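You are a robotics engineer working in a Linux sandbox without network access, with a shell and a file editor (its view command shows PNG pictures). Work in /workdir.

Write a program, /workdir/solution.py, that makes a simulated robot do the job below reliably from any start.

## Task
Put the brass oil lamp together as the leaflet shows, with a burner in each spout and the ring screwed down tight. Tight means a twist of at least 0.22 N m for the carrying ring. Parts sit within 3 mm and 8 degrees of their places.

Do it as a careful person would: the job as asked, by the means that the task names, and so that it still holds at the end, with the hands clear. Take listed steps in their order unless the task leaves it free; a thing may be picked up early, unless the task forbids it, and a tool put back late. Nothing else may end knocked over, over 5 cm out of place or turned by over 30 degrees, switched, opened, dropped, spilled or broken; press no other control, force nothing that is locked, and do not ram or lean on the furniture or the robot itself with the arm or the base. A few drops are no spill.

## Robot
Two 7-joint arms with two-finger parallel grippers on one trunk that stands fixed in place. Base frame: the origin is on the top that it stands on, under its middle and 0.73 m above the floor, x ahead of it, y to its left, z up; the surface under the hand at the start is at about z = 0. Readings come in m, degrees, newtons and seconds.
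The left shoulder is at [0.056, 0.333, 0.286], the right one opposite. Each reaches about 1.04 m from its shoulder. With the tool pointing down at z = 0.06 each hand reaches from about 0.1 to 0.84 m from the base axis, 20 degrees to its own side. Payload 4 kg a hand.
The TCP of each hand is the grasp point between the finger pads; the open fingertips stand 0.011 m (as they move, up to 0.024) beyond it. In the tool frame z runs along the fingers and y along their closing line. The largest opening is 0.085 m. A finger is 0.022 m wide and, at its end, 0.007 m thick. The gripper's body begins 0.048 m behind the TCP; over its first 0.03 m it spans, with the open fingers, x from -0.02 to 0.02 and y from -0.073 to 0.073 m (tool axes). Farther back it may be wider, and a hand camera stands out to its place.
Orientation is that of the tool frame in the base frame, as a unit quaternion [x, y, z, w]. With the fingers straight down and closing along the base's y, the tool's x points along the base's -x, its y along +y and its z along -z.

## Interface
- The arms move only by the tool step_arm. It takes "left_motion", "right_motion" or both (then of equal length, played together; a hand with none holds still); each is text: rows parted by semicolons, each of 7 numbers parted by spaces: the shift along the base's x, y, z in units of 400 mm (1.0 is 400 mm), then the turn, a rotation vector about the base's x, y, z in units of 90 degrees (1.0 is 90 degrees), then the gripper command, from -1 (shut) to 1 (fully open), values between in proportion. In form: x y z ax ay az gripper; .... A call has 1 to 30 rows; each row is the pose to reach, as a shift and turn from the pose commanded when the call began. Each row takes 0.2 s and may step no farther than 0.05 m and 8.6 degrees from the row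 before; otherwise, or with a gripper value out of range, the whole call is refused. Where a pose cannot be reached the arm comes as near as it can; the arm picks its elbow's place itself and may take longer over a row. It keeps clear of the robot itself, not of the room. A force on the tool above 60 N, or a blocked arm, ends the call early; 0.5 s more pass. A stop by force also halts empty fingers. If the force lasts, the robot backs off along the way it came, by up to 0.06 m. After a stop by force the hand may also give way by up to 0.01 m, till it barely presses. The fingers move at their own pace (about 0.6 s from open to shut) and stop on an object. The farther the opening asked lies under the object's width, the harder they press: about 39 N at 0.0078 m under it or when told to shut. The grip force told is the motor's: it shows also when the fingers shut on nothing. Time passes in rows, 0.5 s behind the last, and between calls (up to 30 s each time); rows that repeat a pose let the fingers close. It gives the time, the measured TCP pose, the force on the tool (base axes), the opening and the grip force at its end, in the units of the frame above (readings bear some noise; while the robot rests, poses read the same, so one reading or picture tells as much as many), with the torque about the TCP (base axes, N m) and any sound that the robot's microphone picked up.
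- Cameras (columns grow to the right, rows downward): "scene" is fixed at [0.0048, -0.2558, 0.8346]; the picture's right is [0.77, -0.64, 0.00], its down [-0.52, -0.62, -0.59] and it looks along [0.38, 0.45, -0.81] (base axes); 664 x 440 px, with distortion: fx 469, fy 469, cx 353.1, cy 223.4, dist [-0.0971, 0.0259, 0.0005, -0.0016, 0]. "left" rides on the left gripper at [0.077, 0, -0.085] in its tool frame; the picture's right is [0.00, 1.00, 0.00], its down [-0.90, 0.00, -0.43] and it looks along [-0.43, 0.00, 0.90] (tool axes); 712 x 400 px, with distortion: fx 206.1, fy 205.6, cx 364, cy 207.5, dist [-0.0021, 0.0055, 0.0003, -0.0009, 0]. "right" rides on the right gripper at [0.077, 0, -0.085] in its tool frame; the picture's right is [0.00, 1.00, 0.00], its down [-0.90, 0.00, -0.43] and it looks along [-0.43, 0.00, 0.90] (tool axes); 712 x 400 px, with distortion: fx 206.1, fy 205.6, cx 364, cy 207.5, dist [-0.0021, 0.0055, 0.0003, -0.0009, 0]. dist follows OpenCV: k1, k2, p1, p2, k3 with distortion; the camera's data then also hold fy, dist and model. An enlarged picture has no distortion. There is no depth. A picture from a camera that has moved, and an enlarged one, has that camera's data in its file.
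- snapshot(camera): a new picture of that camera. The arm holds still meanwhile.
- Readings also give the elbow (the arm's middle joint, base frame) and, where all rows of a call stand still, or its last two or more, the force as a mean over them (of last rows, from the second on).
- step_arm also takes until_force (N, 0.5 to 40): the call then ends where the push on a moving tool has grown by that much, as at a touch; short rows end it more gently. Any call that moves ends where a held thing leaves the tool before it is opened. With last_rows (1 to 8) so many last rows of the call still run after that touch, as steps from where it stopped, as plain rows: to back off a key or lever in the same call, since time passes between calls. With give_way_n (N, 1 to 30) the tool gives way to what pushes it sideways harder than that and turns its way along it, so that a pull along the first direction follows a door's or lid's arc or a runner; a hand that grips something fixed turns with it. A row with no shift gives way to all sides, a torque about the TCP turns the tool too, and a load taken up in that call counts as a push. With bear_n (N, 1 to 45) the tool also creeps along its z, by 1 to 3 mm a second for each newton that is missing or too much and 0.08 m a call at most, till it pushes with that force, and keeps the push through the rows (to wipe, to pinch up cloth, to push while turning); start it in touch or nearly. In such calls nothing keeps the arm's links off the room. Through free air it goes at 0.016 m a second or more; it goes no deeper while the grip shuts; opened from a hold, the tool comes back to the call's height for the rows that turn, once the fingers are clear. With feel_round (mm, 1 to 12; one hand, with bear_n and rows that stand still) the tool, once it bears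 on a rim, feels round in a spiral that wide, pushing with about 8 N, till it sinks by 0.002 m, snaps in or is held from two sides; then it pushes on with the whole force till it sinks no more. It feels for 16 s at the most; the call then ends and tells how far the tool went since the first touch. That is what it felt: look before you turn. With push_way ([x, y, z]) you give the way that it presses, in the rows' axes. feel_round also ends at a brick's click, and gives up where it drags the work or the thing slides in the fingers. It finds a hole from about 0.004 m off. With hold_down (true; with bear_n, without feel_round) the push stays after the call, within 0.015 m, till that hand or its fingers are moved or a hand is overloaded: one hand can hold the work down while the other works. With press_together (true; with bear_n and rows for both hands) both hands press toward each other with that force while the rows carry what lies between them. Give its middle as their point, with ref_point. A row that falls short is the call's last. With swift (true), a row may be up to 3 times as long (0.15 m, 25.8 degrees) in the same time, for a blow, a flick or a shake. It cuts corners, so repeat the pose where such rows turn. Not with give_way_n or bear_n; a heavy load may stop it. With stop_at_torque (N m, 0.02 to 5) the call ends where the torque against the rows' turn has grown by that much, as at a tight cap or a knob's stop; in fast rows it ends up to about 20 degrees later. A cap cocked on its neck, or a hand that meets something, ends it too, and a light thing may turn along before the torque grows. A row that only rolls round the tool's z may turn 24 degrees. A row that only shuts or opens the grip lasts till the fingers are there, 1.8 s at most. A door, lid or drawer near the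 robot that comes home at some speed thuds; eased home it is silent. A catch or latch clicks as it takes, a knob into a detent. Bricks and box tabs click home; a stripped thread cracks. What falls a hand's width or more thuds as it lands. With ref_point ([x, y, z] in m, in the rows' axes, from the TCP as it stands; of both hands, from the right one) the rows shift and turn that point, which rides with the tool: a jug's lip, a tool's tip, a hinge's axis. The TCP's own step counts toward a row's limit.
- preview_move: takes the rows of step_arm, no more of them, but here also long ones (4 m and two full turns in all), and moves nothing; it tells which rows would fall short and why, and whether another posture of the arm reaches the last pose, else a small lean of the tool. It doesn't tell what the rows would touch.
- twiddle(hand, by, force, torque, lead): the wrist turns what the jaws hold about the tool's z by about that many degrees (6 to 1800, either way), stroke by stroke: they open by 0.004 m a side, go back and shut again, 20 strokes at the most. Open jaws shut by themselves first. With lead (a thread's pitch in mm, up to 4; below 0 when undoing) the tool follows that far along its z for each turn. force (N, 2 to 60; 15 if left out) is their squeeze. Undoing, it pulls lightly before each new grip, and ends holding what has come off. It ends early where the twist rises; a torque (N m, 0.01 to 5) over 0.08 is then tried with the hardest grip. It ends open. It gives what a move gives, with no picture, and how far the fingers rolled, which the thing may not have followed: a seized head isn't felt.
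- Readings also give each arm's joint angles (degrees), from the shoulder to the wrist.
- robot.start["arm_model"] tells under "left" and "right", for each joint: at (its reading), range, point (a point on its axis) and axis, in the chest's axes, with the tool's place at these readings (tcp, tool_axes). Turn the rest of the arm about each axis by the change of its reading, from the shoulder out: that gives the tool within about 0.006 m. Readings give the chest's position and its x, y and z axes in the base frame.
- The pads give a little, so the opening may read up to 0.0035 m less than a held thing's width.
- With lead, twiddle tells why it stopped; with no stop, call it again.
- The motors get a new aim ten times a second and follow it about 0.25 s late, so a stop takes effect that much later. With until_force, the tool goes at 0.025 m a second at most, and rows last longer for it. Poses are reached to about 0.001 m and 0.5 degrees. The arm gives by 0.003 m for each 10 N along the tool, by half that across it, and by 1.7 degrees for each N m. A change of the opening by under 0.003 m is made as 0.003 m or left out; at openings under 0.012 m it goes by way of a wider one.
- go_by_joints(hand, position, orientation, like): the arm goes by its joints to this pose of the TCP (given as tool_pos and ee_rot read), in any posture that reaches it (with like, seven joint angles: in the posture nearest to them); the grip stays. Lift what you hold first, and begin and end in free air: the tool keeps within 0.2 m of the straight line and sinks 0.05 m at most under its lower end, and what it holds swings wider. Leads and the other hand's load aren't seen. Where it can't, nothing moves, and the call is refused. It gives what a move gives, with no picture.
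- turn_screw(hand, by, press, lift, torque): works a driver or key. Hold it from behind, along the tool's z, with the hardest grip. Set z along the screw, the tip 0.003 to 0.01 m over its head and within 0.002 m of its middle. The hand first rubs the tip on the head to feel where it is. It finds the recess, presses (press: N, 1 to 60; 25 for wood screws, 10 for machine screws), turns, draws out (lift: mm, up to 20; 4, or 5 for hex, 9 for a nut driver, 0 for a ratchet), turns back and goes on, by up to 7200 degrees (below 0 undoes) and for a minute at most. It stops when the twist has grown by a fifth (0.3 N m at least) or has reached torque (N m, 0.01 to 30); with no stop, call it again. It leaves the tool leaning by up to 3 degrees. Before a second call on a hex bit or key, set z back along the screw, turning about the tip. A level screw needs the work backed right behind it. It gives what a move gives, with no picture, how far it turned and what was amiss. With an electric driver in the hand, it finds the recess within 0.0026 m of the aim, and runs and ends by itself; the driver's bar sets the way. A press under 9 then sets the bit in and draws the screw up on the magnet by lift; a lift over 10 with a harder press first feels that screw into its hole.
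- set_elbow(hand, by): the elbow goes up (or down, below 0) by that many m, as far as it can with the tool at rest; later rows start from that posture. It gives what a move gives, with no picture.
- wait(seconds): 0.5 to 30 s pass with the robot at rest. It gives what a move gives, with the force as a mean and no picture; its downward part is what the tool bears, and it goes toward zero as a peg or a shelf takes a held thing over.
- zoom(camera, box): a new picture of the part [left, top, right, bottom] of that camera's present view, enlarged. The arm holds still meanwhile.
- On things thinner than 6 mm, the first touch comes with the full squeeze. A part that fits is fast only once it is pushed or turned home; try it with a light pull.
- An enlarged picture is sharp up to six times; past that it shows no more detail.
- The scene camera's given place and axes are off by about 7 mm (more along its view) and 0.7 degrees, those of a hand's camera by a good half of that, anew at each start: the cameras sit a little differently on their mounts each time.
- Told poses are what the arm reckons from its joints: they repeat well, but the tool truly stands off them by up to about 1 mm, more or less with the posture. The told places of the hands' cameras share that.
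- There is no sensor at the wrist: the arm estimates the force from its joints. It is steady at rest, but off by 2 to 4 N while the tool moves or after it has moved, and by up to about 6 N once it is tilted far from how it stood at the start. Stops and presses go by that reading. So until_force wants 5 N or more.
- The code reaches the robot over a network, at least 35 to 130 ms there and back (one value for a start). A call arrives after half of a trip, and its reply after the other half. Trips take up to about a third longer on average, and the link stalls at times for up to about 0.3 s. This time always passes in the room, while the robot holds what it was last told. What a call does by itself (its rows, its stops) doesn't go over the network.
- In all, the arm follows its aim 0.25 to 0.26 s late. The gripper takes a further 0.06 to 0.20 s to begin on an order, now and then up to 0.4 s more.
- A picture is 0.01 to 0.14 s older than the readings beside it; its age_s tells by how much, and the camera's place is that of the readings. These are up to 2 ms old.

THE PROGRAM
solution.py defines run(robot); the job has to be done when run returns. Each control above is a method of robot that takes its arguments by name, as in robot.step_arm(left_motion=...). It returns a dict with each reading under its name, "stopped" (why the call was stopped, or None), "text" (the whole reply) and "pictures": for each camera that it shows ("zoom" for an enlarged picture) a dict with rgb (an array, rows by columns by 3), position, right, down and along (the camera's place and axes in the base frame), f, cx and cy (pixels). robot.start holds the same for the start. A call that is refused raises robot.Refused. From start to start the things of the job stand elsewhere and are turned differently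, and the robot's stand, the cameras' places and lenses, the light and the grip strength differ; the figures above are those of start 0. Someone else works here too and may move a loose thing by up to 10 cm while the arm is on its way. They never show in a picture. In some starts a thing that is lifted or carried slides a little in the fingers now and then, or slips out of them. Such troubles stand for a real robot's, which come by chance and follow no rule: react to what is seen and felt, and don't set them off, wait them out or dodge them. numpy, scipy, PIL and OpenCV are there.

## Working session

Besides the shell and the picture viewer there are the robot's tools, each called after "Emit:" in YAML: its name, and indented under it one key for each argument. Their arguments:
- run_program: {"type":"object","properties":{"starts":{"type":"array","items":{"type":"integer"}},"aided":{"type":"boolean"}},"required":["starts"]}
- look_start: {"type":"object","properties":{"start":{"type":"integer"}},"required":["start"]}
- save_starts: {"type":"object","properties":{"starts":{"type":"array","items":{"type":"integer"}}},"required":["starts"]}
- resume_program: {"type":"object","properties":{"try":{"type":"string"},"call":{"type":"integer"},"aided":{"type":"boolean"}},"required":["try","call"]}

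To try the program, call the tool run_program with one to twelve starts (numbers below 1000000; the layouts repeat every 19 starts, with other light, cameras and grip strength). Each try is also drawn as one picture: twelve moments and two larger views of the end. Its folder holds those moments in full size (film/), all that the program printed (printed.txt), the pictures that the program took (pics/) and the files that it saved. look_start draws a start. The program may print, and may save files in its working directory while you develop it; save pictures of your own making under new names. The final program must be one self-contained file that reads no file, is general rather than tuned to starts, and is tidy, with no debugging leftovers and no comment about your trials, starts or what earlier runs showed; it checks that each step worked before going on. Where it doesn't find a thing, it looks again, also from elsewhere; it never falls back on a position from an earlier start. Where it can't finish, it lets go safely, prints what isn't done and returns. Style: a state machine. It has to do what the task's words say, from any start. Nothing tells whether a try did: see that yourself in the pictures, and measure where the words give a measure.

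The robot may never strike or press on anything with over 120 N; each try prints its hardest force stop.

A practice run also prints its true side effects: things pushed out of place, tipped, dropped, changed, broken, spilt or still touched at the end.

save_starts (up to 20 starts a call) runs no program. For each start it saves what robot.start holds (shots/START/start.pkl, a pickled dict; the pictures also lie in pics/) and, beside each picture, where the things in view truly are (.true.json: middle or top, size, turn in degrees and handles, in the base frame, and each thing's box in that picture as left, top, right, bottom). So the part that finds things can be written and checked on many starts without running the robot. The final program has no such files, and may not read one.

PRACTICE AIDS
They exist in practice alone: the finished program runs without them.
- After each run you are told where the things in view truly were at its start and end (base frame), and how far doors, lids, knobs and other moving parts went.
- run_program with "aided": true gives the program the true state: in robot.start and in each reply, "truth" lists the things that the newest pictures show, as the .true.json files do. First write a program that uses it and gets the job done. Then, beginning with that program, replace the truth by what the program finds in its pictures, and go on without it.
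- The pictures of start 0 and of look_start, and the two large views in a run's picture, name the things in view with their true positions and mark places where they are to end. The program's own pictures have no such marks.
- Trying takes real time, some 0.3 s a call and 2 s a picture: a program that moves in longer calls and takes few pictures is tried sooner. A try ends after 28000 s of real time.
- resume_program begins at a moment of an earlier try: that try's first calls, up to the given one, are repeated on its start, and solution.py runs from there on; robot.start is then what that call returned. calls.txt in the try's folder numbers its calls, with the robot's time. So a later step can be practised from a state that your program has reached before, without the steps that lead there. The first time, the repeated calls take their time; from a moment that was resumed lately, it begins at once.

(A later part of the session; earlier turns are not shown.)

```bash
cd /workdir && sed -n 1,520p final.py
```

```text
"""Assembles the brass oil lamp: font, four burners, dome, shade holder, carrying ring.

Every part has a small solid model.  The models are matched to enlarged pictures of the hand
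cameras to find the parts, and they serve to plan grips and paths that touch nothing else.
The job itself is the state machine at the end of this file.
"""
from contextlib import suppress
from dataclasses import dataclass, replace
from enum import Enum
from functools import cache

import cv2
import numpy as np
from scipy import ndimage
from scipy.spatial.transform import Rotation

MM = 0.001
UP = np.array([0.0, 0.0, 1.0])
HANDS = ("left", "right")


# ---------------------------------------------------------------- poses

def pose(place=(0, 0, 0), axes=None):
    out = np.eye(4)
    out[:3, 3] = place
    if axes is not None:
        out[:3, :3] = axes
    return out


def turn(axis, degrees):
    """Pose that turns about 'x', 'y' or 'z'."""
    return pose(axes=Rotation.from_euler(axis, degrees, degrees=True).as_matrix())


def turns(axis, degrees):
    """Like turn, for many angles."""
    out = np.tile(np.eye(4), (len(degrees), 1, 1))
    out[:, :3, :3] = Rotation.from_euler(axis, np.reshape(degrees, (-1, 1)), degrees=True).as_matrix()
    return out


def twist(step):
    """Pose of a small step: three shifts, then a rotation vector."""
    return pose(step[:3], Rotation.from_rotvec(step[3:]).as_matrix())


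def step_of(frame):
    return np.r_[frame[:3, 3], Rotation.from_matrix(frame[:3, :3]).as_rotvec()]


def inverse(frame):
    return pose(-frame[:3, :3].T @ frame[:3, 3], frame[:3, :3].T)


def carry(frame, points):
    return np.asarray(points) @ frame[:3, :3].T + frame[:3, 3]


def shifted(frame, by):
    return pose(frame[:3, 3] + by, frame[:3, :3])


def unit(vectors):
    return vectors / np.maximum(np.linalg.norm(vectors, axis=-1, keepdims=True), 1e-12)


def apart(a, b):
    """Distance in m and angle in degrees between two poses."""
    angle = Rotation.from_matrix(a[:3, :3] @ b[:3, :3].T).magnitude()
    return np.linalg.norm(a[:3, 3] - b[:3, 3]), np.degrees(angle)


def tilt_of(frame):
    return np.degrees(np.arccos(np.clip(frame[2, 2], -1, 1)))


def yaw_of(frame):
    return np.degrees(np.arctan2(frame[1, 0], frame[0, 0]))


def least_turn(a, b):
    """Rotation matrix that takes direction a to direction b the shortest way."""
    return Rotation.align_vectors([b], [a])[0].as_matrix()


def adjoint(frame):
    """Takes a small step given in the frame to the same step in its parent frame."""
    axes = frame[:3, :3]
    return np.block([[axes, np.cross(frame[:3, 3], axes.T).T], [np.zeros((3, 3)), axes]])


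# ---------------------------------------------------------------- solids

class Solid:
    """A flat outline (mm, anticlockwise), spun about z or, with half, drawn out along y."""

    def __init__(self, outline, half=None, frame=None, seen=True):
        self.outline = np.array(outline, float) * MM
        self.half = None if half is None else half * MM
        self.frame = np.eye(4) if frame is None else frame
        self.back = inverse(self.frame)
        self.seen = seen
        low, high = self.outline.min(0), self.outline.max(0)
        if half is None:
            self.box = np.array([[-high[0], -high[0], low[1]], [high[0], high[0], high[1]]])
        else:
            self.box = np.array([[low[0], -self.half, low[1]], [high[0], self.half, high[1]]])
        self.cell = max(0.15 * MM, np.sqrt(np.prod(high - low) / 3e5))
        self.corner = low - 2 * self.cell
        self.table = self._tabulate(np.ceil((high - low) / self.cell).astype(int) + 5)

    def _sides(self):
        sides = zip(self.outline, np.roll(self.outline, -1, 0))
        return [(a, b) for a, b in sides if self.half is not None or a[0] > 0 or b[0] > 0]

    def _tabulate(self, shape):
        grid = self.corner + np.moveaxis(np.indices(shape), 0, -1) * self.cell
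        if self.half is None:
            grid[..., 0] = np.abs(grid[..., 0])
        nearest, inside = np.full(shape, np.inf), np.zeros(shape, bool)
        for a, b in self._sides():
            along = np.clip((grid - a) @ (b - a) / ((b - a) @ (b - a)), 0, 1)
            nearest = np.minimum(nearest, np.linalg.norm(grid - a - along[..., None] * (b - a), axis=-1))
            if a[1] != b[1]:
                crossing = a[0] + (grid[..., 1] - a[1]) * (b[0] - a[0]) / (b[1] - a[1])
                inside ^= ((a[1] > grid[..., 1]) != (b[1] > grid[..., 1])) & (grid[..., 0] < crossing)
        return np.where(inside, -nearest, nearest)

    def own_distance(self, points):
        """Signed distance of points given in the solid's own frame."""
        x, y, z = points[..., 0], points[..., 1], points[..., 2]
        u = ((np.hypot(x, y) if self.half is None else x) - self.corner[0]) / self.cell
        v = (z - self.corner[1]) / self.cell
        i = np.clip(u, 0, self.table.shape[0] - 1)
        j = np.clip(v, 0, self.table.shape[1] - 1)
        flat = self.table[(i + 0.5).astype(int), (j + 0.5).astype(int)]
        flat = np.where(flat > 0, np.hypot(flat, np.hypot(u - i, v - j) * self.cell), flat)
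        if self.half is None:
            return flat
        side = np.abs(y) - self.half
        return np.where((flat > 0) & (side > 0), np.hypot(flat, side), np.maximum(flat, side))

    def distance(self, points):
        return self.own_distance(carry(self.back, points))

    def hides(self, points, eye):
        """Which points lie inside or, seen from the eye, behind this solid."""
        points, eye = carry(self.back, points), carry(self.back, eye)
        rays = eye - points
        rays[rays == 0] = 1e-12
        cuts = (self.box[:, None] - points) / rays
        first, last = np.maximum(cuts.min(0).max(1), 0), np.minimum(cuts.max(0).min(1), 1)
        near = np.flatnonzero(first < last)
        steps = first[near, None] + (last - first)[near, None] * np.linspace(0, 1, 32) ** 1.5
        hidden = np.zeros(len(points), bool)
        walked = points[near, None] + steps[..., None] * rays[near, None]
        hidden[near] = (self.own_distance(walked) < -0.25 * MM).any(1)
        return hidden

    def pieces(self):
        """Sets of points whose convex hulls make up the solid."""
        if self.half is not None:
            return [carry(self.frame, [(x, y, z) for x, z in self.outline for y in (-self.half, self.half)])]
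        angles = np.linspace(0, 2 * np.pi, 24, endpoint=False)
        return [carry(self.frame, [(r * np.cos(a), r * np.sin(a), z) for r, z in side for a in angles])
                for side in self._sides()]

    def skin(self, gap):
        """Points all over the surface."""
        points = self.edges(gap)[:, 0]
        if self.half is None:
            return points
        lines = [np.linspace(low, high, int((high - low) / gap) + 2) for low, high in self.box.T]
        grid = np.stack(np.meshgrid(*lines), -1).reshape(-1, 3)
        depth = self.own_distance(grid)
        return np.concatenate([points, carry(self.frame, grid[(depth <= 0.1 * MM) & (depth > -gap / 2)])])

    def edges(self, gap):
        """Samples of all possible edges: point, tangent and the normals of the faces on both sides."""
        ends = np.roll(self.outline, -1, 0)
        normals = unit((ends - self.outline)[:, ::-1] * [1, -1])
        found = []
        for a, b, before, normal in zip(self.outline, ends, np.roll(normals, 1, 0), normals):
            count = max(1, round(np.linalg.norm(b - a) / gap))
            line = a + (np.arange(count)[:, None] + 0.5) / count * (b - a)
            make = self._spun_edges if self.half is None else self._drawn_edges
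            found += make(a, line, unit(b - a), before, normal, gap)
        found = np.concatenate([np.stack(np.broadcast_arrays(*f), -2).reshape(-1, 4, 3) for f in found])
        found = found @ self.frame[:3, :3].T
        found[:, 0] += self.frame[:3, 3]
        return found

    @staticmethod
    def _spun_edges(corner, line, way, before, normal, gap):
        if line[:, 0].max() == 0:
            return []
        count = max(24, round(2 * np.pi * max(corner[0], line[-1, 0]) / gap))
        angles, half = np.arange(count) * 2 * np.pi / count, np.pi / count

        def spin(flat, at):
            r, z = np.moveaxis(np.asarray(flat), -1, 0)[..., None]
            return np.stack(np.broadcast_arrays(r * np.cos(at), r * np.sin(at), z), -1)

        found = [(spin(line, angles), spin(way, angles), spin(normal, angles - half), spin(normal, angles + half))]
        if corner[0] > 0:
            found.append((spin(corner, angles), spin((1, 0), angles + np.pi / 2),
                          spin(before, angles), spin(normal, angles)))
        return found

    def _drawn_edges(self, corner, line, way, before, normal, gap):
        across = np.array([0.0, 1.0, 0.0])
        count = max(1, round(2 * self.half / gap))
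        depths = ((np.arange(count)[:, None] + 0.5) / count * 2 - 1) * self.half
        corner, line, way, before, normal = (np.insert(f, 1, 0, axis=-1) for f in (corner, line, way, before, normal))
        return [(corner + depths * across, across, before, normal)] + [
            (line + side * self.half * across, way, normal, side * across) for side in (-1, 1)]


def block(x, y, z, frame=None, seen=True):
    """Box between the given bounds (mm)."""
    middle = pose((0, (y[0] + y[1]) / 2 * MM, 0))
    return Solid([(x[0], z[0]), (x[1], z[0]), (x[1], z[1]), (x[0], z[1])], abs(y[1] - y[0]) / 2,
                 middle if frame is None else frame @ middle, seen)


def bar(start, end, radius, frame=None, seen=True):
    """Round bar between two points (mm)."""
    way = np.subtract(end, start, dtype=float)
    length = np.linalg.norm(way)
    own = pose(np.multiply(start, MM), least_turn(UP, way))
    return Solid([(0, 0), (radius, 0), (radius, length), (0, length)], None,
                 own if frame is None else frame @ own, seen)


class Model:
    """A rigid thing made of solids.  folds: how often it repeats about its z (0: it is round)."""

    def __init__(self, name, solids, folds=1, gap=0.8 * MM, stuff="brass", stands=False, beside=None):
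        self.name, self.solids, self.folds, self.stuff, self.stands = name, solids, folds, stuff, stands
        self.beside = beside
        edges = np.concatenate([solid.edges(gap) for solid in solids if solid.seen])
        self.edges = edges[self.distance(edges[:, 0]) > -0.3 * MM]
        skin = np.concatenate([solid.skin(2 * gap) for solid in solids if solid.seen])
        skin = skin[self.distance(skin) > -0.3 * MM]
        self.sparse = skin[thinned(skin, 5 * gap)]
        corners = np.concatenate([piece for solid in solids for piece in solid.pieces()])
        self.middle = (corners.min(0) + corners.max(0)) / 2
        self.radius = np.linalg.norm(corners - self.middle, axis=1).max()

    def samples(self, count, rng):
        """Random points of the surface, about as many from each solid."""
        owners = np.argmin([solid.distance(self.sparse) for solid in self.solids], axis=0)
        weights = 1 / np.bincount(owners)[owners]
        return rng.choice(self.sparse, count, p=weights / weights.sum())

    def distance(self, points):
        return np.min([solid.distance(points) for solid in self.solids], axis=0)

    def hides(self, points, eye):
        return np.any([solid.hides(points, eye) for solid in self.solids], axis=0)


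def thinned(points, cell):
    """Indices of one point for each cell of a grid."""
    return np.unique(np.floor(points / cell).astype(int), axis=0, return_index=True)[1]


@dataclass(eq=False)
class Body:
    """A model at a pose."""
    model: Model
    pose: np.ndarray

    @property
    def middle(self):
        return carry(self.pose, self.model.middle)

    @property
    def lowest(self):
        return carry(self.pose, self.model.sparse)[:, 2].min()

    def distance(self, points):
        return self.model.distance(carry(inverse(self.pose), points))

    def hides(self, points, eye):
        back = inverse(self.pose)
        return self.model.hides(carry(back, points), carry(back, eye))


# ---------------------------------------------------------------- the things of the job (mm)

QUARTERS = [turn("z", 90 * k) for k in range(4)]
HALVES = QUARTERS[::2]
ROD_TOP, THREAD_LENGTH, SPOUT_REACH = 222 * MM, 15 * MM, 66.5 * MM

FOOT = Model("foot", [Solid([(0, 0), (62, 0), (62, 5), (52, 6), (47, 16), (18, 31), (10, 41), (15, 44.5), (9, 50), (17, 68),
                             (10, 88), (16, 93), (16, 100), (4, 100), (4, 207), (3.8, 207.3), (3.8, 220.5), (3.2, 222),
                             (0, 222)])], 0, stands=True)

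BOWL = [(4.5, 0), (14.5, 0), (15, 3), (26, 12.7), (26, 31.4), (23.8, 37), (19, 40.5), (22, 43), (22, 46), (4.5, 46)]
NECK = [(24, 11), (47.5, 13.4), (59, 17.7), (59, 28), (24, 28)]
SPOUT = [(0, 15), (4.5, 15), (9.5, 20.5), (9.5, 34), (6, 34), (5, 32.5), (5, 22), (0, 22)]
FONT = Model("font", [Solid(BOWL)] + [Solid(NECK, 5, quarter) for quarter in QUARTERS]
             + [Solid(SPOUT, None, quarter @ pose((SPOUT_REACH, 0, 0))) for quarter in QUARTERS], 4)

BURNER = Model("burner", [Solid([(0, 0), (2.7, 0), (4.5, 2.6), (4.5, 10), (8, 10), (8, 12.3), (7, 13), (7, 23.6), (8, 24.6),
                                 (8, 26.3), (2.8, 28), (0, 28)]),
                          bar((0, 0, 27.5), (0, 0, 34), 2.7, seen=False)], 0, 0.5 * MM)

DOME = Model("dome", [Solid([(4.5, 0), (23, 0), (23, 1.5), (18.3, 9.6), (8, 15), (12, 20), (12, 33), (8, 37), (11, 40),
                             (4.5, 40)])], 0)

HUB = [(4.5, 0), (13, 0), (13, 2.5), (12, 3.5), (12, 19), (13, 20), (13, 24), (4.5, 24)]
SHIELD = [(0, 1), (16, 8.2), (24, 27), (24, 45), (10, 42), (0, 48), (-10, 42), (-24, 45), (-24, 27), (-16, 8.2)]
BRANCH = [(10, 0, 12), (30, 0, 7), (46.4, 0, 17.6), (63.5, 0, 17.6)]
SHADE = Model("shade holder", [Solid(HUB)]
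              + [Solid(SHIELD, 0.8, half @ pose((63.6 * MM, 0, 0)) @ turn("z", 90)) for half in HALVES]
              + [bar(a, b, 2.5, half) for half in HALVES for a, b in zip(BRANCH, BRANCH[1:])], 2)

SOCKET = [(4.2, 0), (11, 0), (11, 4), (9, 6), (9, 19), (4.6, 23.4), (0, 24), (0, 16), (4.2, 16)]
LOOP = [(13, -4), (21, -4), (22, 0), (21, 4), (13, 4), (12, 0)]
RING = Model("ring", [Solid(SOCKET), Solid(LOOP, None, pose((0, 0, 42 * MM)) @ turn("x", 90))], 2)

# Each part's height on the foot (a burner's: on the font), and how far it slides on to get there, in m.
STACK = {part: (height, ROD_TOP - height) for part, height in ((FONT, 0.1), (DOME, 0.146), (SHADE, 0.186), (RING, 0.21))}
STACK[BURNER] = (0.024, 0.01)


def board(name, pegs):
    return Model(name, [block((-125, 125), (-80, 80), (0, 16))]
                 + [bar((x, y, 15), (x, y, 26), 3.2, seen=False) for x, y in pegs], 2, 3 * MM, "wood", True)


BURNER_BOARD = board("burner board", [(60, 0), (-70, -50)])
PEGGED_BOARD = board("pegged board", [(85, 0), (-30, 0)])
LEAFLET = Model("leaflet", [Solid([(-96, 0), (-93, 0), (55, 263), (52, 265)], 210),
                            Solid([(-90, 0), (96, 0), (96, 4), (54, 255)], 208, seen=False)], 1, 4 * MM, "paper", True,
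                beside=np.array([(-110, y, 0) for y in range(-210, 211, 35)]
                                + [(-96 + 0.56 * z, y, z) for y in (-228, 228) for z in range(0, 160, 30)]) * MM)
LEAFLET_STRIP = np.array([(-96, -210, 0), (-96, 210, 0), (-57, 210, 70), (-57, -210, 70)]) * MM
MAST = Body(Model("mast", [bar((0, 0, 0), (0, 0, 100), 52), block((-40, 35), (-100, 100), (70, 130)),
                           bar((0, 0, 0), (0, 0, 900), 30)], gap=20 * MM), np.eye(4))
PEDESTALS = [Body(Model("arm", [bar((0, 0, 0), (0, 0, 220), 49), bar((0, 0, 180), (0, 0, 335), 75)], gap=20 * MM),
                  pose((0.06, y, 0))) for y in (-0.33, 0.33)]
LIMB = Model("limb", [bar((0, 0, -50), (0, 0, 400), 75)], gap=20 * MM)
ANYTHING = Body(Model("anything", [block((100, 800), (-600, 600), (0, 270))], gap=50 * MM), np.eye(4))
ROOM = Model("room", [bar((0, 0, -300), (0, 0, 0), 170)], gap=50 * MM)


# ---------------------------------------------------------------- pictures

def ramp(values, low, high):
    return np.clip((values - low) / (high - low), 0, 1)


def hues(rgb):
    """Red against green, and green against blue, as logarithms."""
    r, g, b = np.moveaxis(np.log(cv2.GaussianBlur(rgb.astype(np.float32), (0, 0), 0.8) + 6), -1, 0)
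    return r - g, g - b


def table_hue(rgb):
    """The table is the greenest thing in sight: its hue tells the camera's colour cast."""
    red, yellow = hues(rgb)
    green = red < np.percentile(red, 12) + 0.04
    return float(np.median(red[green])), float(np.median(yellow[green]))


def stuff_masks(rgb, cast):
    """How much each pixel looks like brass, wood and paper, 0 to 1."""
    red, yellow = (hue - table for hue, table in zip(hues(rgb), cast))
    gold = yellow - 0.55 * red
    glint = np.maximum(ramp(rgb[..., 0], 225, 248) * ramp(yellow, 0.0, 0.08) * ramp(red, 0.05, 0.1),
                       ramp(rgb[..., :2].min(-1), 238, 250))
    return dict(brass=np.maximum(ramp(gold, 0.2, 0.42) * ramp(red, 0.02, 0.1), glint),
                wood=ramp(red, 0.25, 0.35), paper=ramp(gold, -0.04, -0.1))


class View:
    """An enlarged picture with the pose of its camera.  doubt: how far that pose may be off, against other views."""

    def __init__(self, picture, mount, cast, doubt=0.2 * MM):
        self.rgb = picture["rgb"].astype(np.float32)
        self.masks = stuff_masks(self.rgb, cast)
        self.f, self.centre = picture["f"], np.array([picture["cx"], picture["cy"]])
        self.size = np.array(self.rgb.shape[1::-1])
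        axes = np.array([picture[k] for k in ("right", "down", "along")]).T
        self.told = pose(picture["position"], Rotation.from_matrix(axes).as_matrix())
        self.doubt = doubt
        self.tool, self.blockers, self.blank = None, [], np.False_
        self.remount(mount)

    def remount(self, mount):
        self.mount, self.camera = mount, self.told @ mount

    @property
    def eye(self):
        return self.camera[:3, 3]

    def project(self, points):
        local = (points - self.eye) @ self.camera[:3, :3]
        return self.centre + self.f * local[..., :2] / np.maximum(local[..., 2:], 1e-3)

    def rays(self, pixels):
        flat = (np.asarray(pixels, float) - self.centre) / self.f
        return np.insert(flat, 2, 1, axis=-1) @ self.camera[:3, :3].T

    def shows(self, pixels, border=0):
        return ((pixels >= border) & (pixels <= self.size - 1 - border)).all(-1)

    def scale(self, point):
        """Pixels per m at that point."""
        return self.f / max((point - self.eye) @ self.camera[:3, 2], 1e-3)


def visible_edges(view, body, others=(), creases=True, spacing=4.0):
    """The body's edges as the view shows them: points, pixels, outward normals, is-outline."""
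    points, tangents, first, second = np.moveaxis(body.model.edges, 1, 0)
    eye = carry(inverse(body.pose), view.eye)
    sight = eye - points
    front1, front2 = np.einsum("ij,ij->i", first, sight) > 0, np.einsum("ij,ij->i", second, sight) > 0
    outline = front1 != front2
    sharp = front1 & front2 & (np.einsum("ij,ij->i", first, second) < 0.3) & creases
    keep = np.flatnonzero(outline | sharp)
    world = carry(body.pose, points[keep])
    pixels = view.project(world)
    inside = view.shows(pixels, 3)
    keep, world, pixels = keep[inside], world[inside], pixels[inside]
    if len(keep):
        free = ~body.model.hides(points[keep], eye)
        keep, world, pixels = keep[free], world[free], pixels[free]
        few = thinned(pixels, spacing)
        for other in [*others, *view.blockers]:
            few = few[~other.hides(world[few], view.eye)]
        keep, world, pixels = keep[few], world[few], pixels[few]
    axes = body.pose[:3, :3].T
    along = view.project(world + tangents[keep] @ axes * 1e-4) - pixels
    normals = unit(along[:, ::-1] * [1, -1])
    outward = view.project(world + (first[keep] + second[keep]) @ axes * 1e-4) - pixels
    normals *= np.where(np.einsum("ij,ij->i", normals, outward) < 0, -1, 1)[:, None]
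    return world, pixels, normals, outline[keep]


@dataclass
class Matches:
    """For each edge point: how its pixel moves with the body, and the edges that the picture offers."""
    slopes: np.ndarray
    offsets: np.ndarray
    scores: np.ndarray
    outline: np.ndarray
    scale: float


def match_edges(view, body, reach, others=()):
    """Searches along the normals of the predicted edges, reach m to either side."""
    scale = view.scale(body.middle)
    creases = reach * scale < 12 or reach < 1.5 * MM
    world, pixels, normals, outline = visible_edges(view, body, others, creases)
    if len(world) < 4:
        return Matches(np.zeros((0, 6)), np.zeros((0, 4)), np.zeros((0, 4)), np.zeros(0, bool), scale)
    span = int(np.clip(reach * scale, 3, 90)) + 4
    steps = np.arange(-span, span + 0.25, 0.5)
    lines = pixels[:, None] + steps[:, None] * normals[:, None]
    aside = (normals[:, ::-1] * [1, -1])[:, None]

    def sample(image):
        return np.mean([cv2.remap(image, (lines + k * aside).astype(np.float32), None, cv2.INTER_LINEAR,
                                  borderMode=cv2.BORDER_REPLICATE) for k in (-1.2, 0, 1.2)], axis=0)

    colour, stuff = sample(view.rgb), sample(view.masks[body.model.stuff])
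    change = np.linalg.norm(ndimage.gaussian_filter1d(colour, 1.6, axis=1, order=1), axis=2)
    level = ndimage.uniform_filter1d(colour.mean(2), 9, axis=1) + 30
    peak = np.zeros(change.shape, bool)
    peak[:, 8:-8] = ((change >= np.roll(change, 1, 1)) & (change > np.roll(change, -1, 1)))[:, 8:-8]
    stuff = ndimage.uniform_filter1d(stuff, 5, axis=1)
    inner, outer = np.roll(stuff, 5, 1), np.roll(stuff, -5, 1)
    kind = 0.25 * np.maximum(inner, outer) * creases + outline[:, None] * np.maximum(inner - outer, 0)
    score = ramp(change / level, 0.004, 0.03) * kind * peak * view.shows(lines, 2)
    best = np.argsort(-score, axis=1)[:, :4]
    before, at, after = (np.take_along_axis(change, np.clip(best + k, 0, len(steps) - 1), 1) for k in (-1, 0, 1))
    offsets = steps[best] + 0.25 * (after - before) / np.maximum(2 * at - before - after, 1e-6)
    local = (world - view.eye) @ view.camera[:3, :3]
    pull = np.c_[normals, -np.einsum("ij,ij->i", normals, local[:, :2]) / local[:, 2]] * view.f / local[:, 2:]
    pull = pull @ view.camera[:3, :3].T @ body.pose[:3, :3]
    slopes = np.c_[pull, np.cross(carry(inverse(body.pose), world), pull)]
    return Matches(slopes, offsets, np.take_along_axis(score, best, 1), outline, scale)


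def solve_matches(matches, slopes, reach, stiffness, pull):
    """Step that brings the predicted edges onto the pictured ones, against a spring."""
    offsets, scores = (np.concatenate([getattr(m, k) for m in matches]) for k in ("offsets", "scores"))
    scale = np.concatenate([np.full(len(m.scores), m.scale) for m in matches])
    slopes = np.concatenate(slopes)
    step = np.zeros(len(pull))
    for width in np.geomspace(reach, reach / 4, 7):
        width = np.maximum(width * scale, 1.0)[:, None]
        misses = offsets - (slopes @ step)[:, None]
        likely = scores * np.exp(-0.5 * (misses / width) ** 2)
        weights = likely * likely.max(1, keepdims=True) / (likely.sum(1, keepdims=True) + 1e-6) / (4 + width ** 2)
        information = (slopes * weights.sum(1)[:, None]).T @ slopes + stiffness
        step = np.linalg.solve(information, slopes.T @ (weights * offsets).sum(1) + pull)
    return step


def agreement(matches):
    """Share of the predicted outline that has a pictured edge right on it."""
    hits = [((np.abs(m.offsets) < max(1.5, 0.3 * MM * m.scale)) & (m.scores > 0.05)).any(1)[m.outline] for m in matches]
    hits = np.concatenate(hits)
    return hits.mean() if len(hits) >= 12 else 0.0


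def leeway(shifts, turns):
    """How far a fit may stray: along three axes (mm) and about them (degrees)."""
    return np.r_[np.multiply(shifts, np.ones(3)) * MM, np.radians(turns) * np.ones(3)]


LOOSE, FIXED = leeway(15, 20), leeway(0.001, 0.0001)
ON_TABLE = leeway((20, 20, 1), (0.01, 0.01, 10))
```

```bash
cd /workdir && awk 'length>128 {print FILENAME": "FNR": "length": "$0}' final.py; cat build.sh; cat ed.py
```

```text
final.py: 640: 130:             covered = cv2.dilate(silhouette(view, printed) * ~view.blank | silhouette(view, solid), np.ones((7, 7), np.uint8)) > 0
final.py: 838: 131:     elbow = ahead * way + np.sqrt(UPPER_ARM ** 2 - ahead ** 2) * (np.cos(swivel) * raised + np.sin(swivel) * np.cross(way, raised))
final.py: 1002: 132:         return next((via for via in vias if self.is_free([end, via, pose((*via[:2, 3], max(via[2, 3], HIGH)), via[:3, :3])])), None)
final.py: 1038: 130:         costs = efforts + strains + 8 * paths[:, 70, 2, 3] + 3 * np.linalg.norm(np.diff(paths[..., :3, 3], axis=1), axis=2).sum(1)
final.py: 1134: 134:         costs = 0.75 * (self is not self.cell.active) + 8 * ramp(-self.side * places[..., 1], 0.1, 0.35) + 20 * ramp(span, 0.58, 0.68)
final.py: 1447: 131:         checks = [(picks, wide, self.others), (picks, shut, self.others), (picks, shut + 2 * min(RELEASE, self.play), [self.part])]
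final.py: 1461: 134:         costs = (self.hold.cost + 12 * (1 - covered) ** 2 + 60 * ramp(covered, 0.4, 0) + 2 * (1 - reserve) + (rows[:, 3] / 0.011) ** 2
final.py: 1601: 131:         room, headroom = (np.min([body.distance(spots + UP * height) for body in self.obstacles(part)], axis=0) - part.model.radius
final.py: 1603: 133:         reach = np.min([np.abs(np.linalg.norm((spots - shoulder)[:, :2], axis=1) - 0.37) for shoulder in SHOULDERS.values()], axis=0)
final.py: 1604: 141:         scores = np.minimum(room, 0.06) + 0.3 * np.minimum(headroom, 0.12) - 0.3 * reach - 0.03 * np.linalg.norm(spots - part.middle, axis=1)
final.py: 1769: 132:         guesses += [Body(model, shifted(seat.pose, UP * rise) @ turn("z", spin)) for rise in ((0, 4 * MM) if model is RING else [0])
final.py: 1835: 139:     CLEAR, SURVEY, CHOOSE, PLAN, PICK, AIM, INSERT, RELEASE, TAKE_RING, SCREW, TIGHTEN, CHECK, RECOVER, SET_DOWN, GIVE_UP, DONE = range(16)
final.py: 2306: 132:         faults += ["the shade holder is not in line with the spouts" for shade in cell.on_lamp(SHADE) if not cell.in_line(shade, 7)]
#!/bin/sh
cd /workdir; cat src/m[0-9]_*.py > lib.py
def sub(path, old, new, count=1):
    p='src/'+path if not path.startswith('src') else path
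    import glob
    p=glob.glob(p+'*')[0]
    s=open(p).read()
    assert s.count(old)>=1, (p, old)
    assert count!=1 or s.count(old)==1, (p, 'many', old)
    open(p,'w').write(s.replace(old,new))
def between(path, first, last, new):
    """replaces from first up to (not including) last"""
    import glob
    p=glob.glob('src/'+path+'*')[0]; s=open(p).read()
    a=s.index(first); b=len(s) if last is None else s.index(last,a+1)
    open(p,'w').write(s[:a]+new+s[b:])
def thru(path, first, last, new):
    """replaces from first up to and including last"""
    import glob
    p=glob.glob('src/'+path+'*')[0]; s=open(p).read()
    a=s.index(first); b=s.index(last,a)+len(last)
    open(p,'w').write(s[:a]+new+s[b:])
```

```bash
cd /workdir && sed -n 520,1000p final.py
```

```text
ON_TABLE = leeway((20, 20, 1), (0.01, 0.01, 10))
FIRM = leeway((0.6, 0.8, 0.6), (0.4, 1.0, 0.4))
SLIPPED = [leeway((0.7, 0.8, 4), (1, 4, spin)) for spin in (1, 6)]
LOST, FAIR, SURE = 0.45, 0.6, 0.82
SWELL = 0.2 * MM


def fit_pose(views, body, reach, slack=None, others=(), frame=None, sway=None):
    """Moves the body onto its edges in the views, straying by about slack in the frame.  Also gives the agreement.

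    Each view may show the body a little aside, a little larger or smaller, and with swollen edges.
    With sway, the views come from one camera, whose mount may be off by about so much and is corrected too.
    """
    slack = (ON_TABLE if body.model.stands else LOOSE) if slack is None else slack
    frame = pose(body.middle) if frame is None else frame
    ways = [np.c_[view.camera[:3, :2], (body.middle - view.eye) / body.model.radius] for view in views]
    doubts = np.ravel([(view.doubt, view.doubt, SWELL, SWELL) for view in views])
    stiffness = np.diag(np.r_[slack, FIXED if sway is None else sway, doubts] ** -2.0)
    home, change, offsets = inverse(frame) @ body.pose, np.eye(4), np.zeros((len(views), 4))

    def matched(reach):
        return [match_edges(view, Body(body.model, shifted(frame @ change @ home, way @ offset[:3])), reach, others)
                for view, way, offset in zip(views, ways, offsets)]

    for now in np.geomspace(reach, 0.5 * MM, 3 + int(np.log2(reach / MM + 1) * 1.5)):
        matches, slopes, back = matched(now), [], inverse(frame @ change @ home)
        for k, (view, match) in enumerate(zip(views, matches)):
            own = np.zeros((len(match.slopes), len(views), 4))
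            own[:, k] = np.c_[match.slopes[:, :3] @ back[:3, :3] @ ways[k], match.outline * match.scale]
            slopes.append(np.c_[match.slopes @ adjoint(back @ frame), -match.slopes @ adjoint(back @ view.camera),
                                own.reshape(-1, offsets.size)])
        strayed = np.r_[step_of(change), step_of(views[0].mount) * (sway is not None), offsets.ravel()]
        step = solve_matches(matches, slopes, now, stiffness, -stiffness @ strayed)
        change, offsets = twist(step[:6]) @ change, offsets + step[12:].reshape(-1, 4) * (1, 1, 1, 0)
        for view in views if sway is not None else ():
            view.remount(view.mount @ twist(step[6:12]))
    return Body(body.model, frame @ change @ home), agreement(matched(0.5 * MM))


def best_fit(views, guesses, reach, slack=None, others=(), frame=None, enough=SURE):
    """Tries the guesses in turn until one fits well."""
    fits = []
    for guess in guesses:
        fits.append(fit_pose(views, guess, reach, slack, others, frame))
        if fits[-1][1] > enough:
            break
    return max(fits, key=lambda fit: fit[1])


def fit_load(view, load, pinch, rng):
    """Fits a held part, which may have slid down or swung about the pinch, whose y is the closing line."""
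    seen, agrees = fit_pose([view], load, 2 * MM, FIRM, frame=pinch)
    frame, angular = pinch @ turn("y", np.degrees(np.arctan2(-pinch[2, 0], -pinch[2, 2]))), bool(load.model.folds)
    slides = [pose((0, 0, depth * MM)) for depth in (3, 6, 9, 12)]
    swings = [pose((rng.normal() * MM, 0, spread * rng.uniform(-3, 16) * MM)) @ turn("y", spread ** 3 * rng.normal() * 18)
              @ turn("z", rng.normal() * 6 * angular) for spread in np.linspace(0.3, 1, 30)]
    best, merit = (seen, agrees), agrees
    for slip, enough in [(slide, 0.97) for slide in slides] + [(swing, 0.85) for swing in swings]:
        if merit > enough:
            break
        guess = Body(load.model, frame @ slip @ inverse(frame) @ load.pose)
        slid, better = fit_pose([view], guess, 3 * MM, SLIPPED[angular], frame=frame)
        before, after = (carry(body.pose, load.model.sparse) for body in (seen, slid))
        shown = np.linalg.norm(np.cross(after - before, unit(before - view.eye)), axis=1).max()
        swing = np.degrees(np.arccos(np.clip(seen.pose[:3, 2] @ slid.pose[:3, 2], -1, 1)))
        doubt = 0 if shown < 1.5 * MM else 0.25 * (1 - agrees) + 0.012 * max(swing - 1.5, 0) + 0.002 * shown / MM
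        if better - doubt > merit and (better > FAIR or not doubt):
            best, merit = (slid if doubt else seen, better), better - doubt
    return best


def brass_share(views, body, others, slack=0.0):
    """How much of the body shows as brass, where it has nothing before it and no other brass behind; nan if unseen."""
    points = carry(body.pose, body.model.sparse)
    points, hits = points[::1 + len(points) // 150], []
    for view in views:
        shown = view.shows(view.project(points), 4)
        for other in [*others, *view.blockers]:
            beyond = 2 if other in others and other.model.stuff == "brass" else 1
            shown[shown] = ~other.hides(view.eye + beyond * (points[shown] - view.eye), view.eye)
        columns, rows = view.project(points[shown]).round().astype(int).T
        size = 5 + 2 * int(slack * view.scale(body.middle))
        hits += list(cv2.dilate(view.masks["brass"], np.ones((size, size), np.uint8))[rows, columns] > 0.4)
    return np.mean(hits) if len(hits) > 0.3 * len(points) else np.nan


# ---------------------------------------------------------------- finding things

WITHIN_REACH = np.array([[0.02, -0.62], [0.78, 0.62]])


def silhouette(view, bodies):
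    mask = np.zeros(view.size[::-1], np.uint8)
    for body in bodies:
        for piece in (piece for solid in body.model.solids for piece in solid.pieces()):
            pixels = view.project(carry(body.pose, piece)).clip(-2e4, 2e4)
            cv2.fillConvexPoly(mask, cv2.convexHull(np.round(pixels).astype(np.int32)), 1)
    return mask


def mark_blank(views, leaflet, blank):
    """Adds to a map of the leaflet's lowest strip where it is blank, and marks that in the views: brass there is real."""
    rows, columns = blank.shape
    flat = np.float32([(0, 0), (columns, 0), (columns, rows), (0, rows)])
    warps = [cv2.getPerspectiveTransform(flat, np.float32(view.project(carry(leaflet.pose, LEAFLET_STRIP)))) for view in views]
    for view, warp in zip(views, warps):
        paper = cv2.warpPerspective(view.masks["paper"], warp, (columns, rows), flags=cv2.WARP_INVERSE_MAP)
        blank |= cv2.erode(paper, np.ones((5, 5), np.uint8)) > 0.3
    for view, warp in zip(views, warps):
        view.blank = cv2.warpPerspective(blank.astype(np.uint8), warp, view.size.tolist()) > 0


class Evidence:
    """For each view, how far every pixel lies from stuff that the known bodies do not account for."""

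    def __init__(self, views, stuff, known):
        self.views, self.gaps = views, []
        for view in views:
            printed = [body for body in known if body.model is LEAFLET]
            solid = [body for body in (*known, *view.blockers) if isinstance(body, Body) and body not in printed]
            covered = cv2.dilate(silhouette(view, printed) * ~view.blank | silhouette(view, solid), np.ones((7, 7), np.uint8)) > 0
            seen = view.masks[stuff] > 0.4
            gaps = cv2.distanceTransform((~seen | covered).astype(np.uint8), cv2.DIST_L2, 3) * view.eye[2] / view.f
            gaps[covered & seen] = gaps[[0, -1]] = gaps[:, [0, -1]] = -1
            self.gaps.append(np.minimum(gaps, 1).astype(np.float32))

    def at(self, points, tolerance):
        """How well the views bear out stuff at these points, 0 to 1.  It takes two views to be sure."""
        total = count = 0
        for view, gaps in zip(self.views, self.gaps):
            pixels = (view.project(points) + 0.5).clip(0, view.size - 1).astype(np.int32)
            gap = gaps[pixels[..., 1], pixels[..., 0]]
            total, count = total + (gap >= 0) / (1 + np.square(gap / tolerance)), count + (gap >= 0)
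        return (total + 0.3 * np.maximum(2 - count, 0)) / np.maximum(count, 2)

    def seeds(self, model, count, area, rng):
        """Random resting poses that put some point of the model where the stuff is seen: axes and places."""
        tilts = rng.uniform(0, 180, count) * (rng.random(count) < (0 if model.stands else 0.8))
        spins = rng.uniform(0, 360, (2, count))
        axes = Rotation.from_euler("ZYZ", np.c_[spins[0], tilts, spins[1]], degrees=True).as_matrix()
        points = rng.permutation(model.sparse)[:64] @ np.swapaxes(axes, 1, 2)
        anchors = points[np.arange(count), rng.integers(64, size=count)]
        lifts = 0 if model.stands else rng.choice([0, 0.008, 0.016], count) - points[..., 2].min(1)
        heights, spots = anchors[:, 2] + lifts, np.full((count, 3), -1.0)
        for k, (view, gaps) in enumerate(zip(self.views, self.gaps)):
            rays = view.rays(np.argwhere(gaps == 0)[:, ::-1])
            rays = rays[within(view.eye - view.eye[2] * rays / rays[:, 2:], area + [[-0.05], [0.05]])]
            if len(rays):
                own = slice(k, None, len(self.views))
                rays = rng.choice(rays, len(spots[own]))
                spots[own] = view.eye + rays * ((heights[own] - view.eye[2]) / rays[:, 2])[:, None]
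        good = within(spots - anchors, area) & (self.at(spots, 4 * MM) > 0.7)
        return axes[good], (spots - anchors)[good]


def within(points, area):
    return ((points[..., :2] > area[0]) & (points[..., :2] < area[1])).all(-1)


def varied_best(scores, kinds, penalty):
    """Order of falling score, where each further one of a kind counts for less."""
    order = np.argsort(-scores)
    kinds = np.unique(kinds[order], axis=0, return_inverse=True)[1].ravel()
    by_kind = np.argsort(kinds, kind="stable")
    ranks = np.empty(len(order))
    ranks[by_kind] = np.arange(len(order)) - np.searchsorted(kinds[by_kind], kinds[by_kind])
    return order[np.argsort(penalty * np.log1p(ranks) - scores[order])]


def likely_poses(evidence, model, area, rng):
    """Poses that lie best within the evidence, by random search."""
    axes, places = evidence.seeds(model, 30000, area, rng)
    if not len(axes):
        return []
    samples = model.samples(100, rng)
    free = np.array([1, 1, 0, 0, 0, 1]) if model.stands else np.ones(6)

    def scored(axes, places, count, tolerance):
        points = samples[:count] @ np.swapaxes(axes, -1, -2) + places[..., None, :]
        scores = evidence.at(points, tolerance).mean(-1)
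        if model.beside is not None:
            scores -= 0.5 * evidence.at(model.beside @ np.swapaxes(axes, -1, -2) + places[..., None, :], 2 * MM).mean(-1)
        return scores + 20 * np.minimum(points[..., 2].min(-1) + 3 * MM, 0)

    scores = scored(axes, places, 24, 0.15 * model.radius)
    for keep, spread in zip(np.geomspace(500, 50, 12).astype(int), np.geomspace(0.15, 0.03, 12)):
        kinds = np.c_[(places + axes @ model.middle)[:, :2] / 0.05, axes[:, :, 2] * 1.2].round()
        order = varied_best(scores, kinds, 0.04)[:keep]
        axes, places = axes[order], places[order]
        steps = rng.normal(size=(len(axes), 10, 6)) * free * spread * np.repeat([0.7 * model.radius, 1.3], 3)
        steps[:, 0] = 0
        turned = Rotation.from_rotvec(steps[..., 3:].reshape(-1, 3)).as_matrix().reshape(-1, 10, 3, 3) @ axes[:, None]
        moved = places[:, None] + steps[..., :3] + (axes[:, None] - turned) @ model.middle
        scores = scored(turned, moved, 40 if keep > 150 else 100, max(spread * model.radius, 1.5 * MM))
        best = np.arange(len(axes)), scores.argmax(1)
        axes, places, scores = turned[best], moved[best], scores[best]
    return [Body(model, pose(places[k], axes[k])) for k in np.argsort(-scores)]


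def misfit(body, other):
    """How far, at most, the one body's surface lies from the other's."""
    return other.distance(carry(body.pose, body.model.sparse)).max()


def around(body, reach):
    return body.middle[:2] + [[-reach], [reach]]


def best_match(model, evidence, known, rng, area):
    fits, tried = [(None, 0)], []
    for guess in likely_poses(evidence, model, area, rng):
        if len(fits) > 10 or fits[-1][1] > SURE:
            break
        if all(misfit(guess, other) > 0.12 * model.radius for other in tried):
            body, agrees = fit_pose(evidence.views, guess, 0.02 * model.radius ** 0.5, others=known)
            cover = evidence.at(carry(body.pose, model.sparse), 2 * MM).mean()
            tried += [guess, body]
            fits.append((body, agrees * ramp(cover, 0.3, 0.45)))
    return max(fits, key=lambda fit: fit[1])


def find(model, views, known, rng, area=WITHIN_REACH):
    """The best match for one more thing of this model in the views, or None."""
    evidence = Evidence(views, model.stuff, known)
    fits = [best_match(model, evidence, known, rng, area)]
    if 0 < fits[0][1] < SURE:
        fits.append(best_match(model, evidence, known, rng, around(fits[0][0], 0.5 * model.radius + 0.015)))
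    body, agrees = max(fits, key=lambda fit: fit[1])
    return body if agrees > 0.5 and within(body.middle, area) else None



# ---------------------------------------------------------------- the robot's reach and shape

UPPER_ARM, FOREARM, WRIST = 0.4208, 0.3143, 0.3095
SHOULDERS = {"left": np.array([0.06, 0.333, 0.286]), "right": np.array([0.06, -0.333, 0.286])}
JOINT_SIGNS = {"left": np.array([-1, 1, 1, 1, 1, 1, 1]), "right": np.array([1, 1, -1, 1, -1, 1, -1])}
JOINT_LIMITS = np.array([175, 126, 175, 145, 175, 117, 175])
SWIVELS = np.arange(-50, 51, 10) + 0.01
FLANGE = np.diag([-1.0, -1.0, 1.0])
LENS = pose((0.077, 0, -0.085), [[0, -0.9018, -0.4321], [1, 0, 0], [0, -0.4321, 0.9018]])
PICTURE_SIZE, PICTURE_CENTRE, PICTURE_FOCUS = np.array([712, 400]), np.array([364, 207]), 206
WIDEST = 0.085
HIGH = 0.42
SETTLE = 3
LONG_STEP, CARRY_STEP, ROW_TURN = 0.047, 0.028, 8.2
FELL_SHORT = "out of reach"


class Trouble(Exception):
    """A step did not work out; the job has to look again and try anew."""


class NoRoute(Trouble):
    """There is no free way to a pose."""


def pointing(heading, lean=0.0, roll=0.0):
    """Tool that points down, leaning towards the heading; with no roll its camera trails behind."""
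    return turn("z", heading) @ turn("y", 180 - lean) @ turn("z", roll)


def linkage(hand, joints):
    """For each row of joint angles: the tool's pose, the joints' places, and how the tool moves with each joint."""
    angles = (np.radians(joints) * JOINT_SIGNS[hand]).T[..., None]
    x, y, z = np.broadcast_to(np.eye(3)[:, None], (3, len(joints), 3))
    place, hinges, places = np.broadcast_to(SHOULDERS[hand], x.shape), [], []
    for k, (cos, sin) in enumerate(zip(np.cos(angles), np.sin(angles))):
        hinges.append((y if k % 2 else z) * JOINT_SIGNS[hand][k])
        places.append(place)
        if k % 2:
            z, x = cos * z + sin * x, cos * x - sin * z
            place = place + (UPPER_ARM, FOREARM, WRIST)[k // 2] * z
        else:
            x, y = cos * x + sin * y, cos * y - sin * x
    tools, hinges, places = np.tile(np.eye(4), (len(joints), 1, 1)), np.stack(hinges, 1), np.stack(places, 1)
    tools[:, :3] = np.stack([-x, -y, z, place], -1)
    return tools, places, np.concatenate([np.cross(hinges, place[:, None] - places), hinges], -1)


def track(hand, joints, paths):
    """Joint angles along each path, which the arm follows by the least motion of its joints; nan where it falls short."""
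    joints, trail = np.broadcast_to(joints, (len(paths), 7)), []
    for aims in np.swapaxes(paths, 0, 1):
        for _ in range(2):
            tools, _, slopes = linkage(hand, joints)
            miss = np.c_[(aims - tools)[:, :3, 3], np.cross(tools[:, :3, :3], aims[:, :3, :3], axis=1).sum(2) / 2]
            step = slopes @ np.linalg.solve(np.swapaxes(slopes, 1, 2) @ slopes + 1e-4 * np.eye(6), miss[..., None])
            joints = np.clip(joints + np.degrees(step[..., 0]), -JOINT_LIMITS, JOINT_LIMITS)
        trail.append(np.where(np.abs(miss).max(1, keepdims=True) < 0.02, joints, np.nan))
    return np.stack(trail, 1)


def spare_travel(joints):
    return np.minimum((JOINT_LIMITS - np.abs(joints)).min(-1), joints[..., 3] - 12)


def awkwardness(joints):
    """Cost of a posture: the elbow off to one side, the shoulder twisted, a joint near its end, the wrist straight."""
    aside, spare = np.sin(np.radians(joints[..., 1:3])).prod(-1), spare_travel(joints)
    strain = ((aside / 0.55) ** 2 + 3 * ramp(np.abs(joints[..., [0, 2]]).max(-1), 75, 150)
              + 4 * ramp(spare, 25, 5) ** 2 + ramp(np.abs(joints[..., 5]), 25, 0))
    return np.where(spare > 4, strain, np.inf)


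def ball_joint(axes, flip):
    return (np.arctan2(axes[..., 1, 2] * flip, axes[..., 0, 2] * flip), np.arccos(np.clip(axes[..., 2, 2], -1, 1)) * flip,
            np.arctan2(axes[..., 2, 1] * flip, -axes[..., 2, 0] * flip))


def postures(hand, tools):
    """Joint angles for each tool pose, over elbow swivels and both wrist flips, and how awkward each is."""
    span = (tools[:, :3, 3] - WRIST * tools[:, :3, 2] - SHOULDERS[hand])[:, None]
    length = np.linalg.norm(span, axis=-1, keepdims=True)
    way = span / length
    raised = unit(UP - way[..., 2:] * way)
    ahead = np.clip((UPPER_ARM ** 2 - FOREARM ** 2 + length ** 2) / (2 * length), 0, UPPER_ARM - 1e-6)
    swivel = np.radians(SWIVELS)[:, None]
    elbow = ahead * way + np.sqrt(UPPER_ARM ** 2 - ahead ** 2) * (np.cos(swivel) * raised + np.sin(swivel) * np.cross(way, raised))
    hinge = unit(np.cross(elbow, span))
    upper, lower = (np.stack([np.cross(hinge, z), hinge, z], -1) for z in (unit(elbow), unit(span - elbow)))
    shoulder = ball_joint(upper, np.where(upper[..., 2, 0] <= 0, 1, -1))
    bend = np.arccos(np.clip((upper[..., 2] * lower[..., 2]).sum(-1), -1, 1))
    wrist = np.swapaxes(lower, -1, -2) @ tools[:, None, :3, :3] @ FLANGE
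    joints = np.concatenate([np.stack([*shoulder, bend, *ball_joint(wrist, flip)], -1) for flip in (1, -1)], 1)
    joints = np.degrees(joints) * JOINT_SIGNS[hand]
    return joints, awkwardness(joints) + np.tile(SWIVELS / 100, 2) ** 2


def strain_along(hand, tools):
    """Awkwardness of holding one kind of posture through the poses along the last axis of tools."""
    joints, strain = postures(hand, tools.reshape(-1, 4, 4))
    joints, strain = joints.reshape(*tools.shape[:-2], -1, 7), strain.reshape(*tools.shape[:-2], -1)
    wraps = (np.abs(np.diff(joints[..., 4:], axis=-3)) > 120).any(-1).any(-2)
    return np.where(wraps, np.inf, strain.max(-2))


def filled(x, y, z, radius):
    """Balls (middle and radius) that fill a box."""
    lines = [np.linspace(low + radius, high - radius, int(np.ceil((high - low) / radius / 1.8 - 0.12)))
             if high - low > 2 * radius else [(low + high) / 2] for low, high in (x, y, z)]
    return np.stack(np.meshgrid(*lines, radius), -1).reshape(-1, 4)


def strung(start, end, half, radius):
    """Balls that fill a link of the gripper between two points (y, z), half wide along x."""
    count = int(np.linalg.norm(np.subtract(end, start)) / radius / 1.2) + 2
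    return np.concatenate([filled((-half, half), (y, y), (z, z), radius) for y, z in np.linspace(start, end, count)])


def fingertip(width):
    """How far the fingers reach beyond the TCP at this opening."""
    return np.sqrt(0.057 ** 2 - (width / 2 - 0.0052) ** 2) - 0.0321


@cache
def gripper_balls(width):
    half, tip = width / 2 / MM, fingertip(width) / MM
    pivot, knuckle = np.array([half + 8, tip - 44]), np.array([57 + half / 8, -64 - half * 0.56])
    finger = np.concatenate([
        filled((-11, 11), (half, half + 6.5), (tip - 37, tip), 3.25),
        [(x, half + y, tip - 1, 1) for x in (-10, -5, 0, 5, 10) for y in (1, 5.5)],
        filled((-11, 11), (half + 6.5, half + 13.5), (tip - 39, tip - 7), 3.5),
        strung((13, -76), pivot, 20, 7), strung(pivot, pivot + (17, -5), 14, 7), strung(pivot + (17, -5), knuckle, 14, 8)])
    body = [filled((-20, 20), (-24, 24), (-80, -48), 8), filled((-30, 30), (-50, 50), (-104, -74), 13),
            filled((-56, -30), (-17, 17), (-122, -82), 12), filled((68, 98), (-15, 15), (-116, -84), 12),
            filled((30, 80), (-13, 13), (-134, -102), 13), filled((25, 80), (-47, 47), (-180, -136), 17),
            filled((0, 0), (0, 0), (-200, -80), 41), filled((0, 0), (0, 0), (-365, -130), 52)]
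    return np.concatenate([finger, finger * (1, -1, 1, 1), *body]) * MM


def balls_of(body):
    """The body's surface as balls of no size, in the frame that its pose is given in."""
    return np.insert(carry(body.pose, body.model.sparse), 3, 0, axis=1)


def clearance(tools, balls, bodies, far=0.03):
    """For each tool pose, how far the balls stay from the table and the bodies (up to far)."""
    points = balls[:, :3] @ np.swapaxes(tools[:, :3, :3], 1, 2) + tools[:, None, :3, 3]
    radii = np.broadcast_to(balls[:, 3], points.shape[:2])
    gaps = np.minimum(points[..., 2] - radii, far)
    box = np.array([points.min((0, 1)), points.max((0, 1))]) + np.array([[-1], [1]]) * (far + balls[:, 3].max())
    for body in bodies:
        if np.linalg.norm(body.middle - body.middle.clip(*box)) > body.model.radius:
            continue
        near = np.nonzero(np.square(points - body.middle).sum(-1) < np.square(body.model.radius + far + radii))
        if len(near[0]):
            gaps[near] = np.minimum(gaps[near], body.distance(points[near]) - radii[near])
    return gaps.min(1)


def between(start, goal, count):
    """So many poses on the straight way to the goal, without the start."""
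    shares = np.linspace(0, 1, count + 1)[1:, None]
    whole = Rotation.from_matrix(goal[:3, :3] @ start[:3, :3].T).as_rotvec()
    tools = np.tile(start, (count, 1, 1))
    tools[:, :3, :3] = Rotation.from_rotvec(shares * whole).as_matrix() @ start[:3, :3]
    tools[:, :3, 3] += shares * (goal - start)[:3, 3]
    return tools


def line(start, goal, step):
    """The same, at most a step or a row's turn apart."""
    length, angle = apart(start, goal)
    return between(start, goal, int(max(length / step, angle / ROW_TURN)) + 1)


def through(corners, stretch, spacing):
    """The stretches (line or between) from each corner to the next."""
    return np.concatenate([stretch(a, b, spacing) for a, b in zip(corners, corners[1:])])


def paced(tools, step):
    """Picks from closely spaced poses as few as the limits for one row allow."""
    rows, last = [], tools[0]
    for before, tool in zip(tools, tools[1:]):
        length, angle = apart(last, tool)
        if length > step or angle > ROW_TURN:
            rows.append(before)
            last = before
    return rows + [tools[-1]]


def righted(tool, level):
    """The pose raised to that level, leaning less and less."""
    upright = Rotation.from_matrix(least_turn(tool[:3, 2], -UP)).as_rotvec()
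    return np.array([pose((*tool[:2, 3], level), Rotation.from_rotvec(share * upright).as_matrix() @ tool[:3, :3])
                     for share in np.linspace(0, 1, 5)])


def lifted(hand, tool, level):
    """The pose raised to that level; it leans less where the arm would strain otherwise."""
    tools = righted(tool, level)
    strain = strain_along(hand, np.stack(np.broadcast_arrays(tools, tool), 1)).min(1)
    return tools[np.argmin(np.minimum(strain, 30) + np.arange(5) / 2)]


def crossings(hand, first, last, count=100):
    """Ways between two poses, straight or bowed outwards: rolling either way round, or as the wrist's joints turn."""
    leans = [Rotation.from_matrix(least_turn(-UP, end[:3, 2])) for end in (first, last)]
    yaws = [yaw_of(lean.inv().as_matrix() @ end[:3, :3]) for lean, end in zip(leans, (first, last))]
    leaning, roll = np.linspace(leans[0].as_rotvec(), leans[1].as_rotvec(), count), (yaws[1] - yaws[0]) % 360
    midway = np.sin(np.linspace(0, np.pi, count))[:, None]
    turnings = [Rotation.from_rotvec(leaning * (1 - droop * midway)).as_matrix()
                @ (turns("z", yaws[0] + np.linspace(0, by, count)) @ pointing(180))[:, :3, :3]
                for by in (roll, roll - 360) for droop in (0, 0.8)]
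    leaving, arriving = postures(hand, np.array([first, last]))[0][:, len(SWIVELS) // 2::len(SWIVELS)]
    turnings += [linkage(hand, np.linspace(a, b, count))[0][:, :3, :3] for a in leaving for b in arriving]
    ways = np.tile(np.eye(4), (2, len(turnings), count, 1, 1))
    ways[..., :3, :3], ways[..., :3, 3] = turnings, np.linspace(first[:3, 3], last[:3, 3], count)
    ways[1, ..., :3, 3] += midway * (0.1, 0, 0)
    return ways.reshape(-1, count, 4, 4)


@dataclass
class Route:
    """Rows up and across, rows down to the goal, and how awkward the arm's posture is from there on."""
    across: list
    down: list
    strain: float


class Router:
    """Plans one arm's way, with what it holds, past everything that is known."""

    def __init__(self, arm):
        self.hand, self.joints, self.start = arm.hand, arm.reading("joint angles"), arm.tool
        self.balls, self.bodies, self.things = arm.balls(), arm.obstacles(), arm.cell.things()
        self.shunned = arm.cell.round_the_lamp()
        self.step = CARRY_STEP if arm.held else LONG_STEP

    def least_gap(self, end):
        return clearance(end[None], self.balls, self.bodies, 6 * MM)[0] - 1.5 * MM

    def is_free(self, corners):
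        """Whether the way through the corners comes no nearer to anything than it begins."""
        return clearance(through(corners, line, 8 * MM), self.balls, self.bodies).min() > self.least_gap(corners[0])

    def way_up(self, end):
        """The nearest pose at, behind or beside the end from which the way up is free; None if there is none."""
        ways = [-end[:3, 2], *turns("z", range(0, 360, 45))[:, :3, 0]]
```

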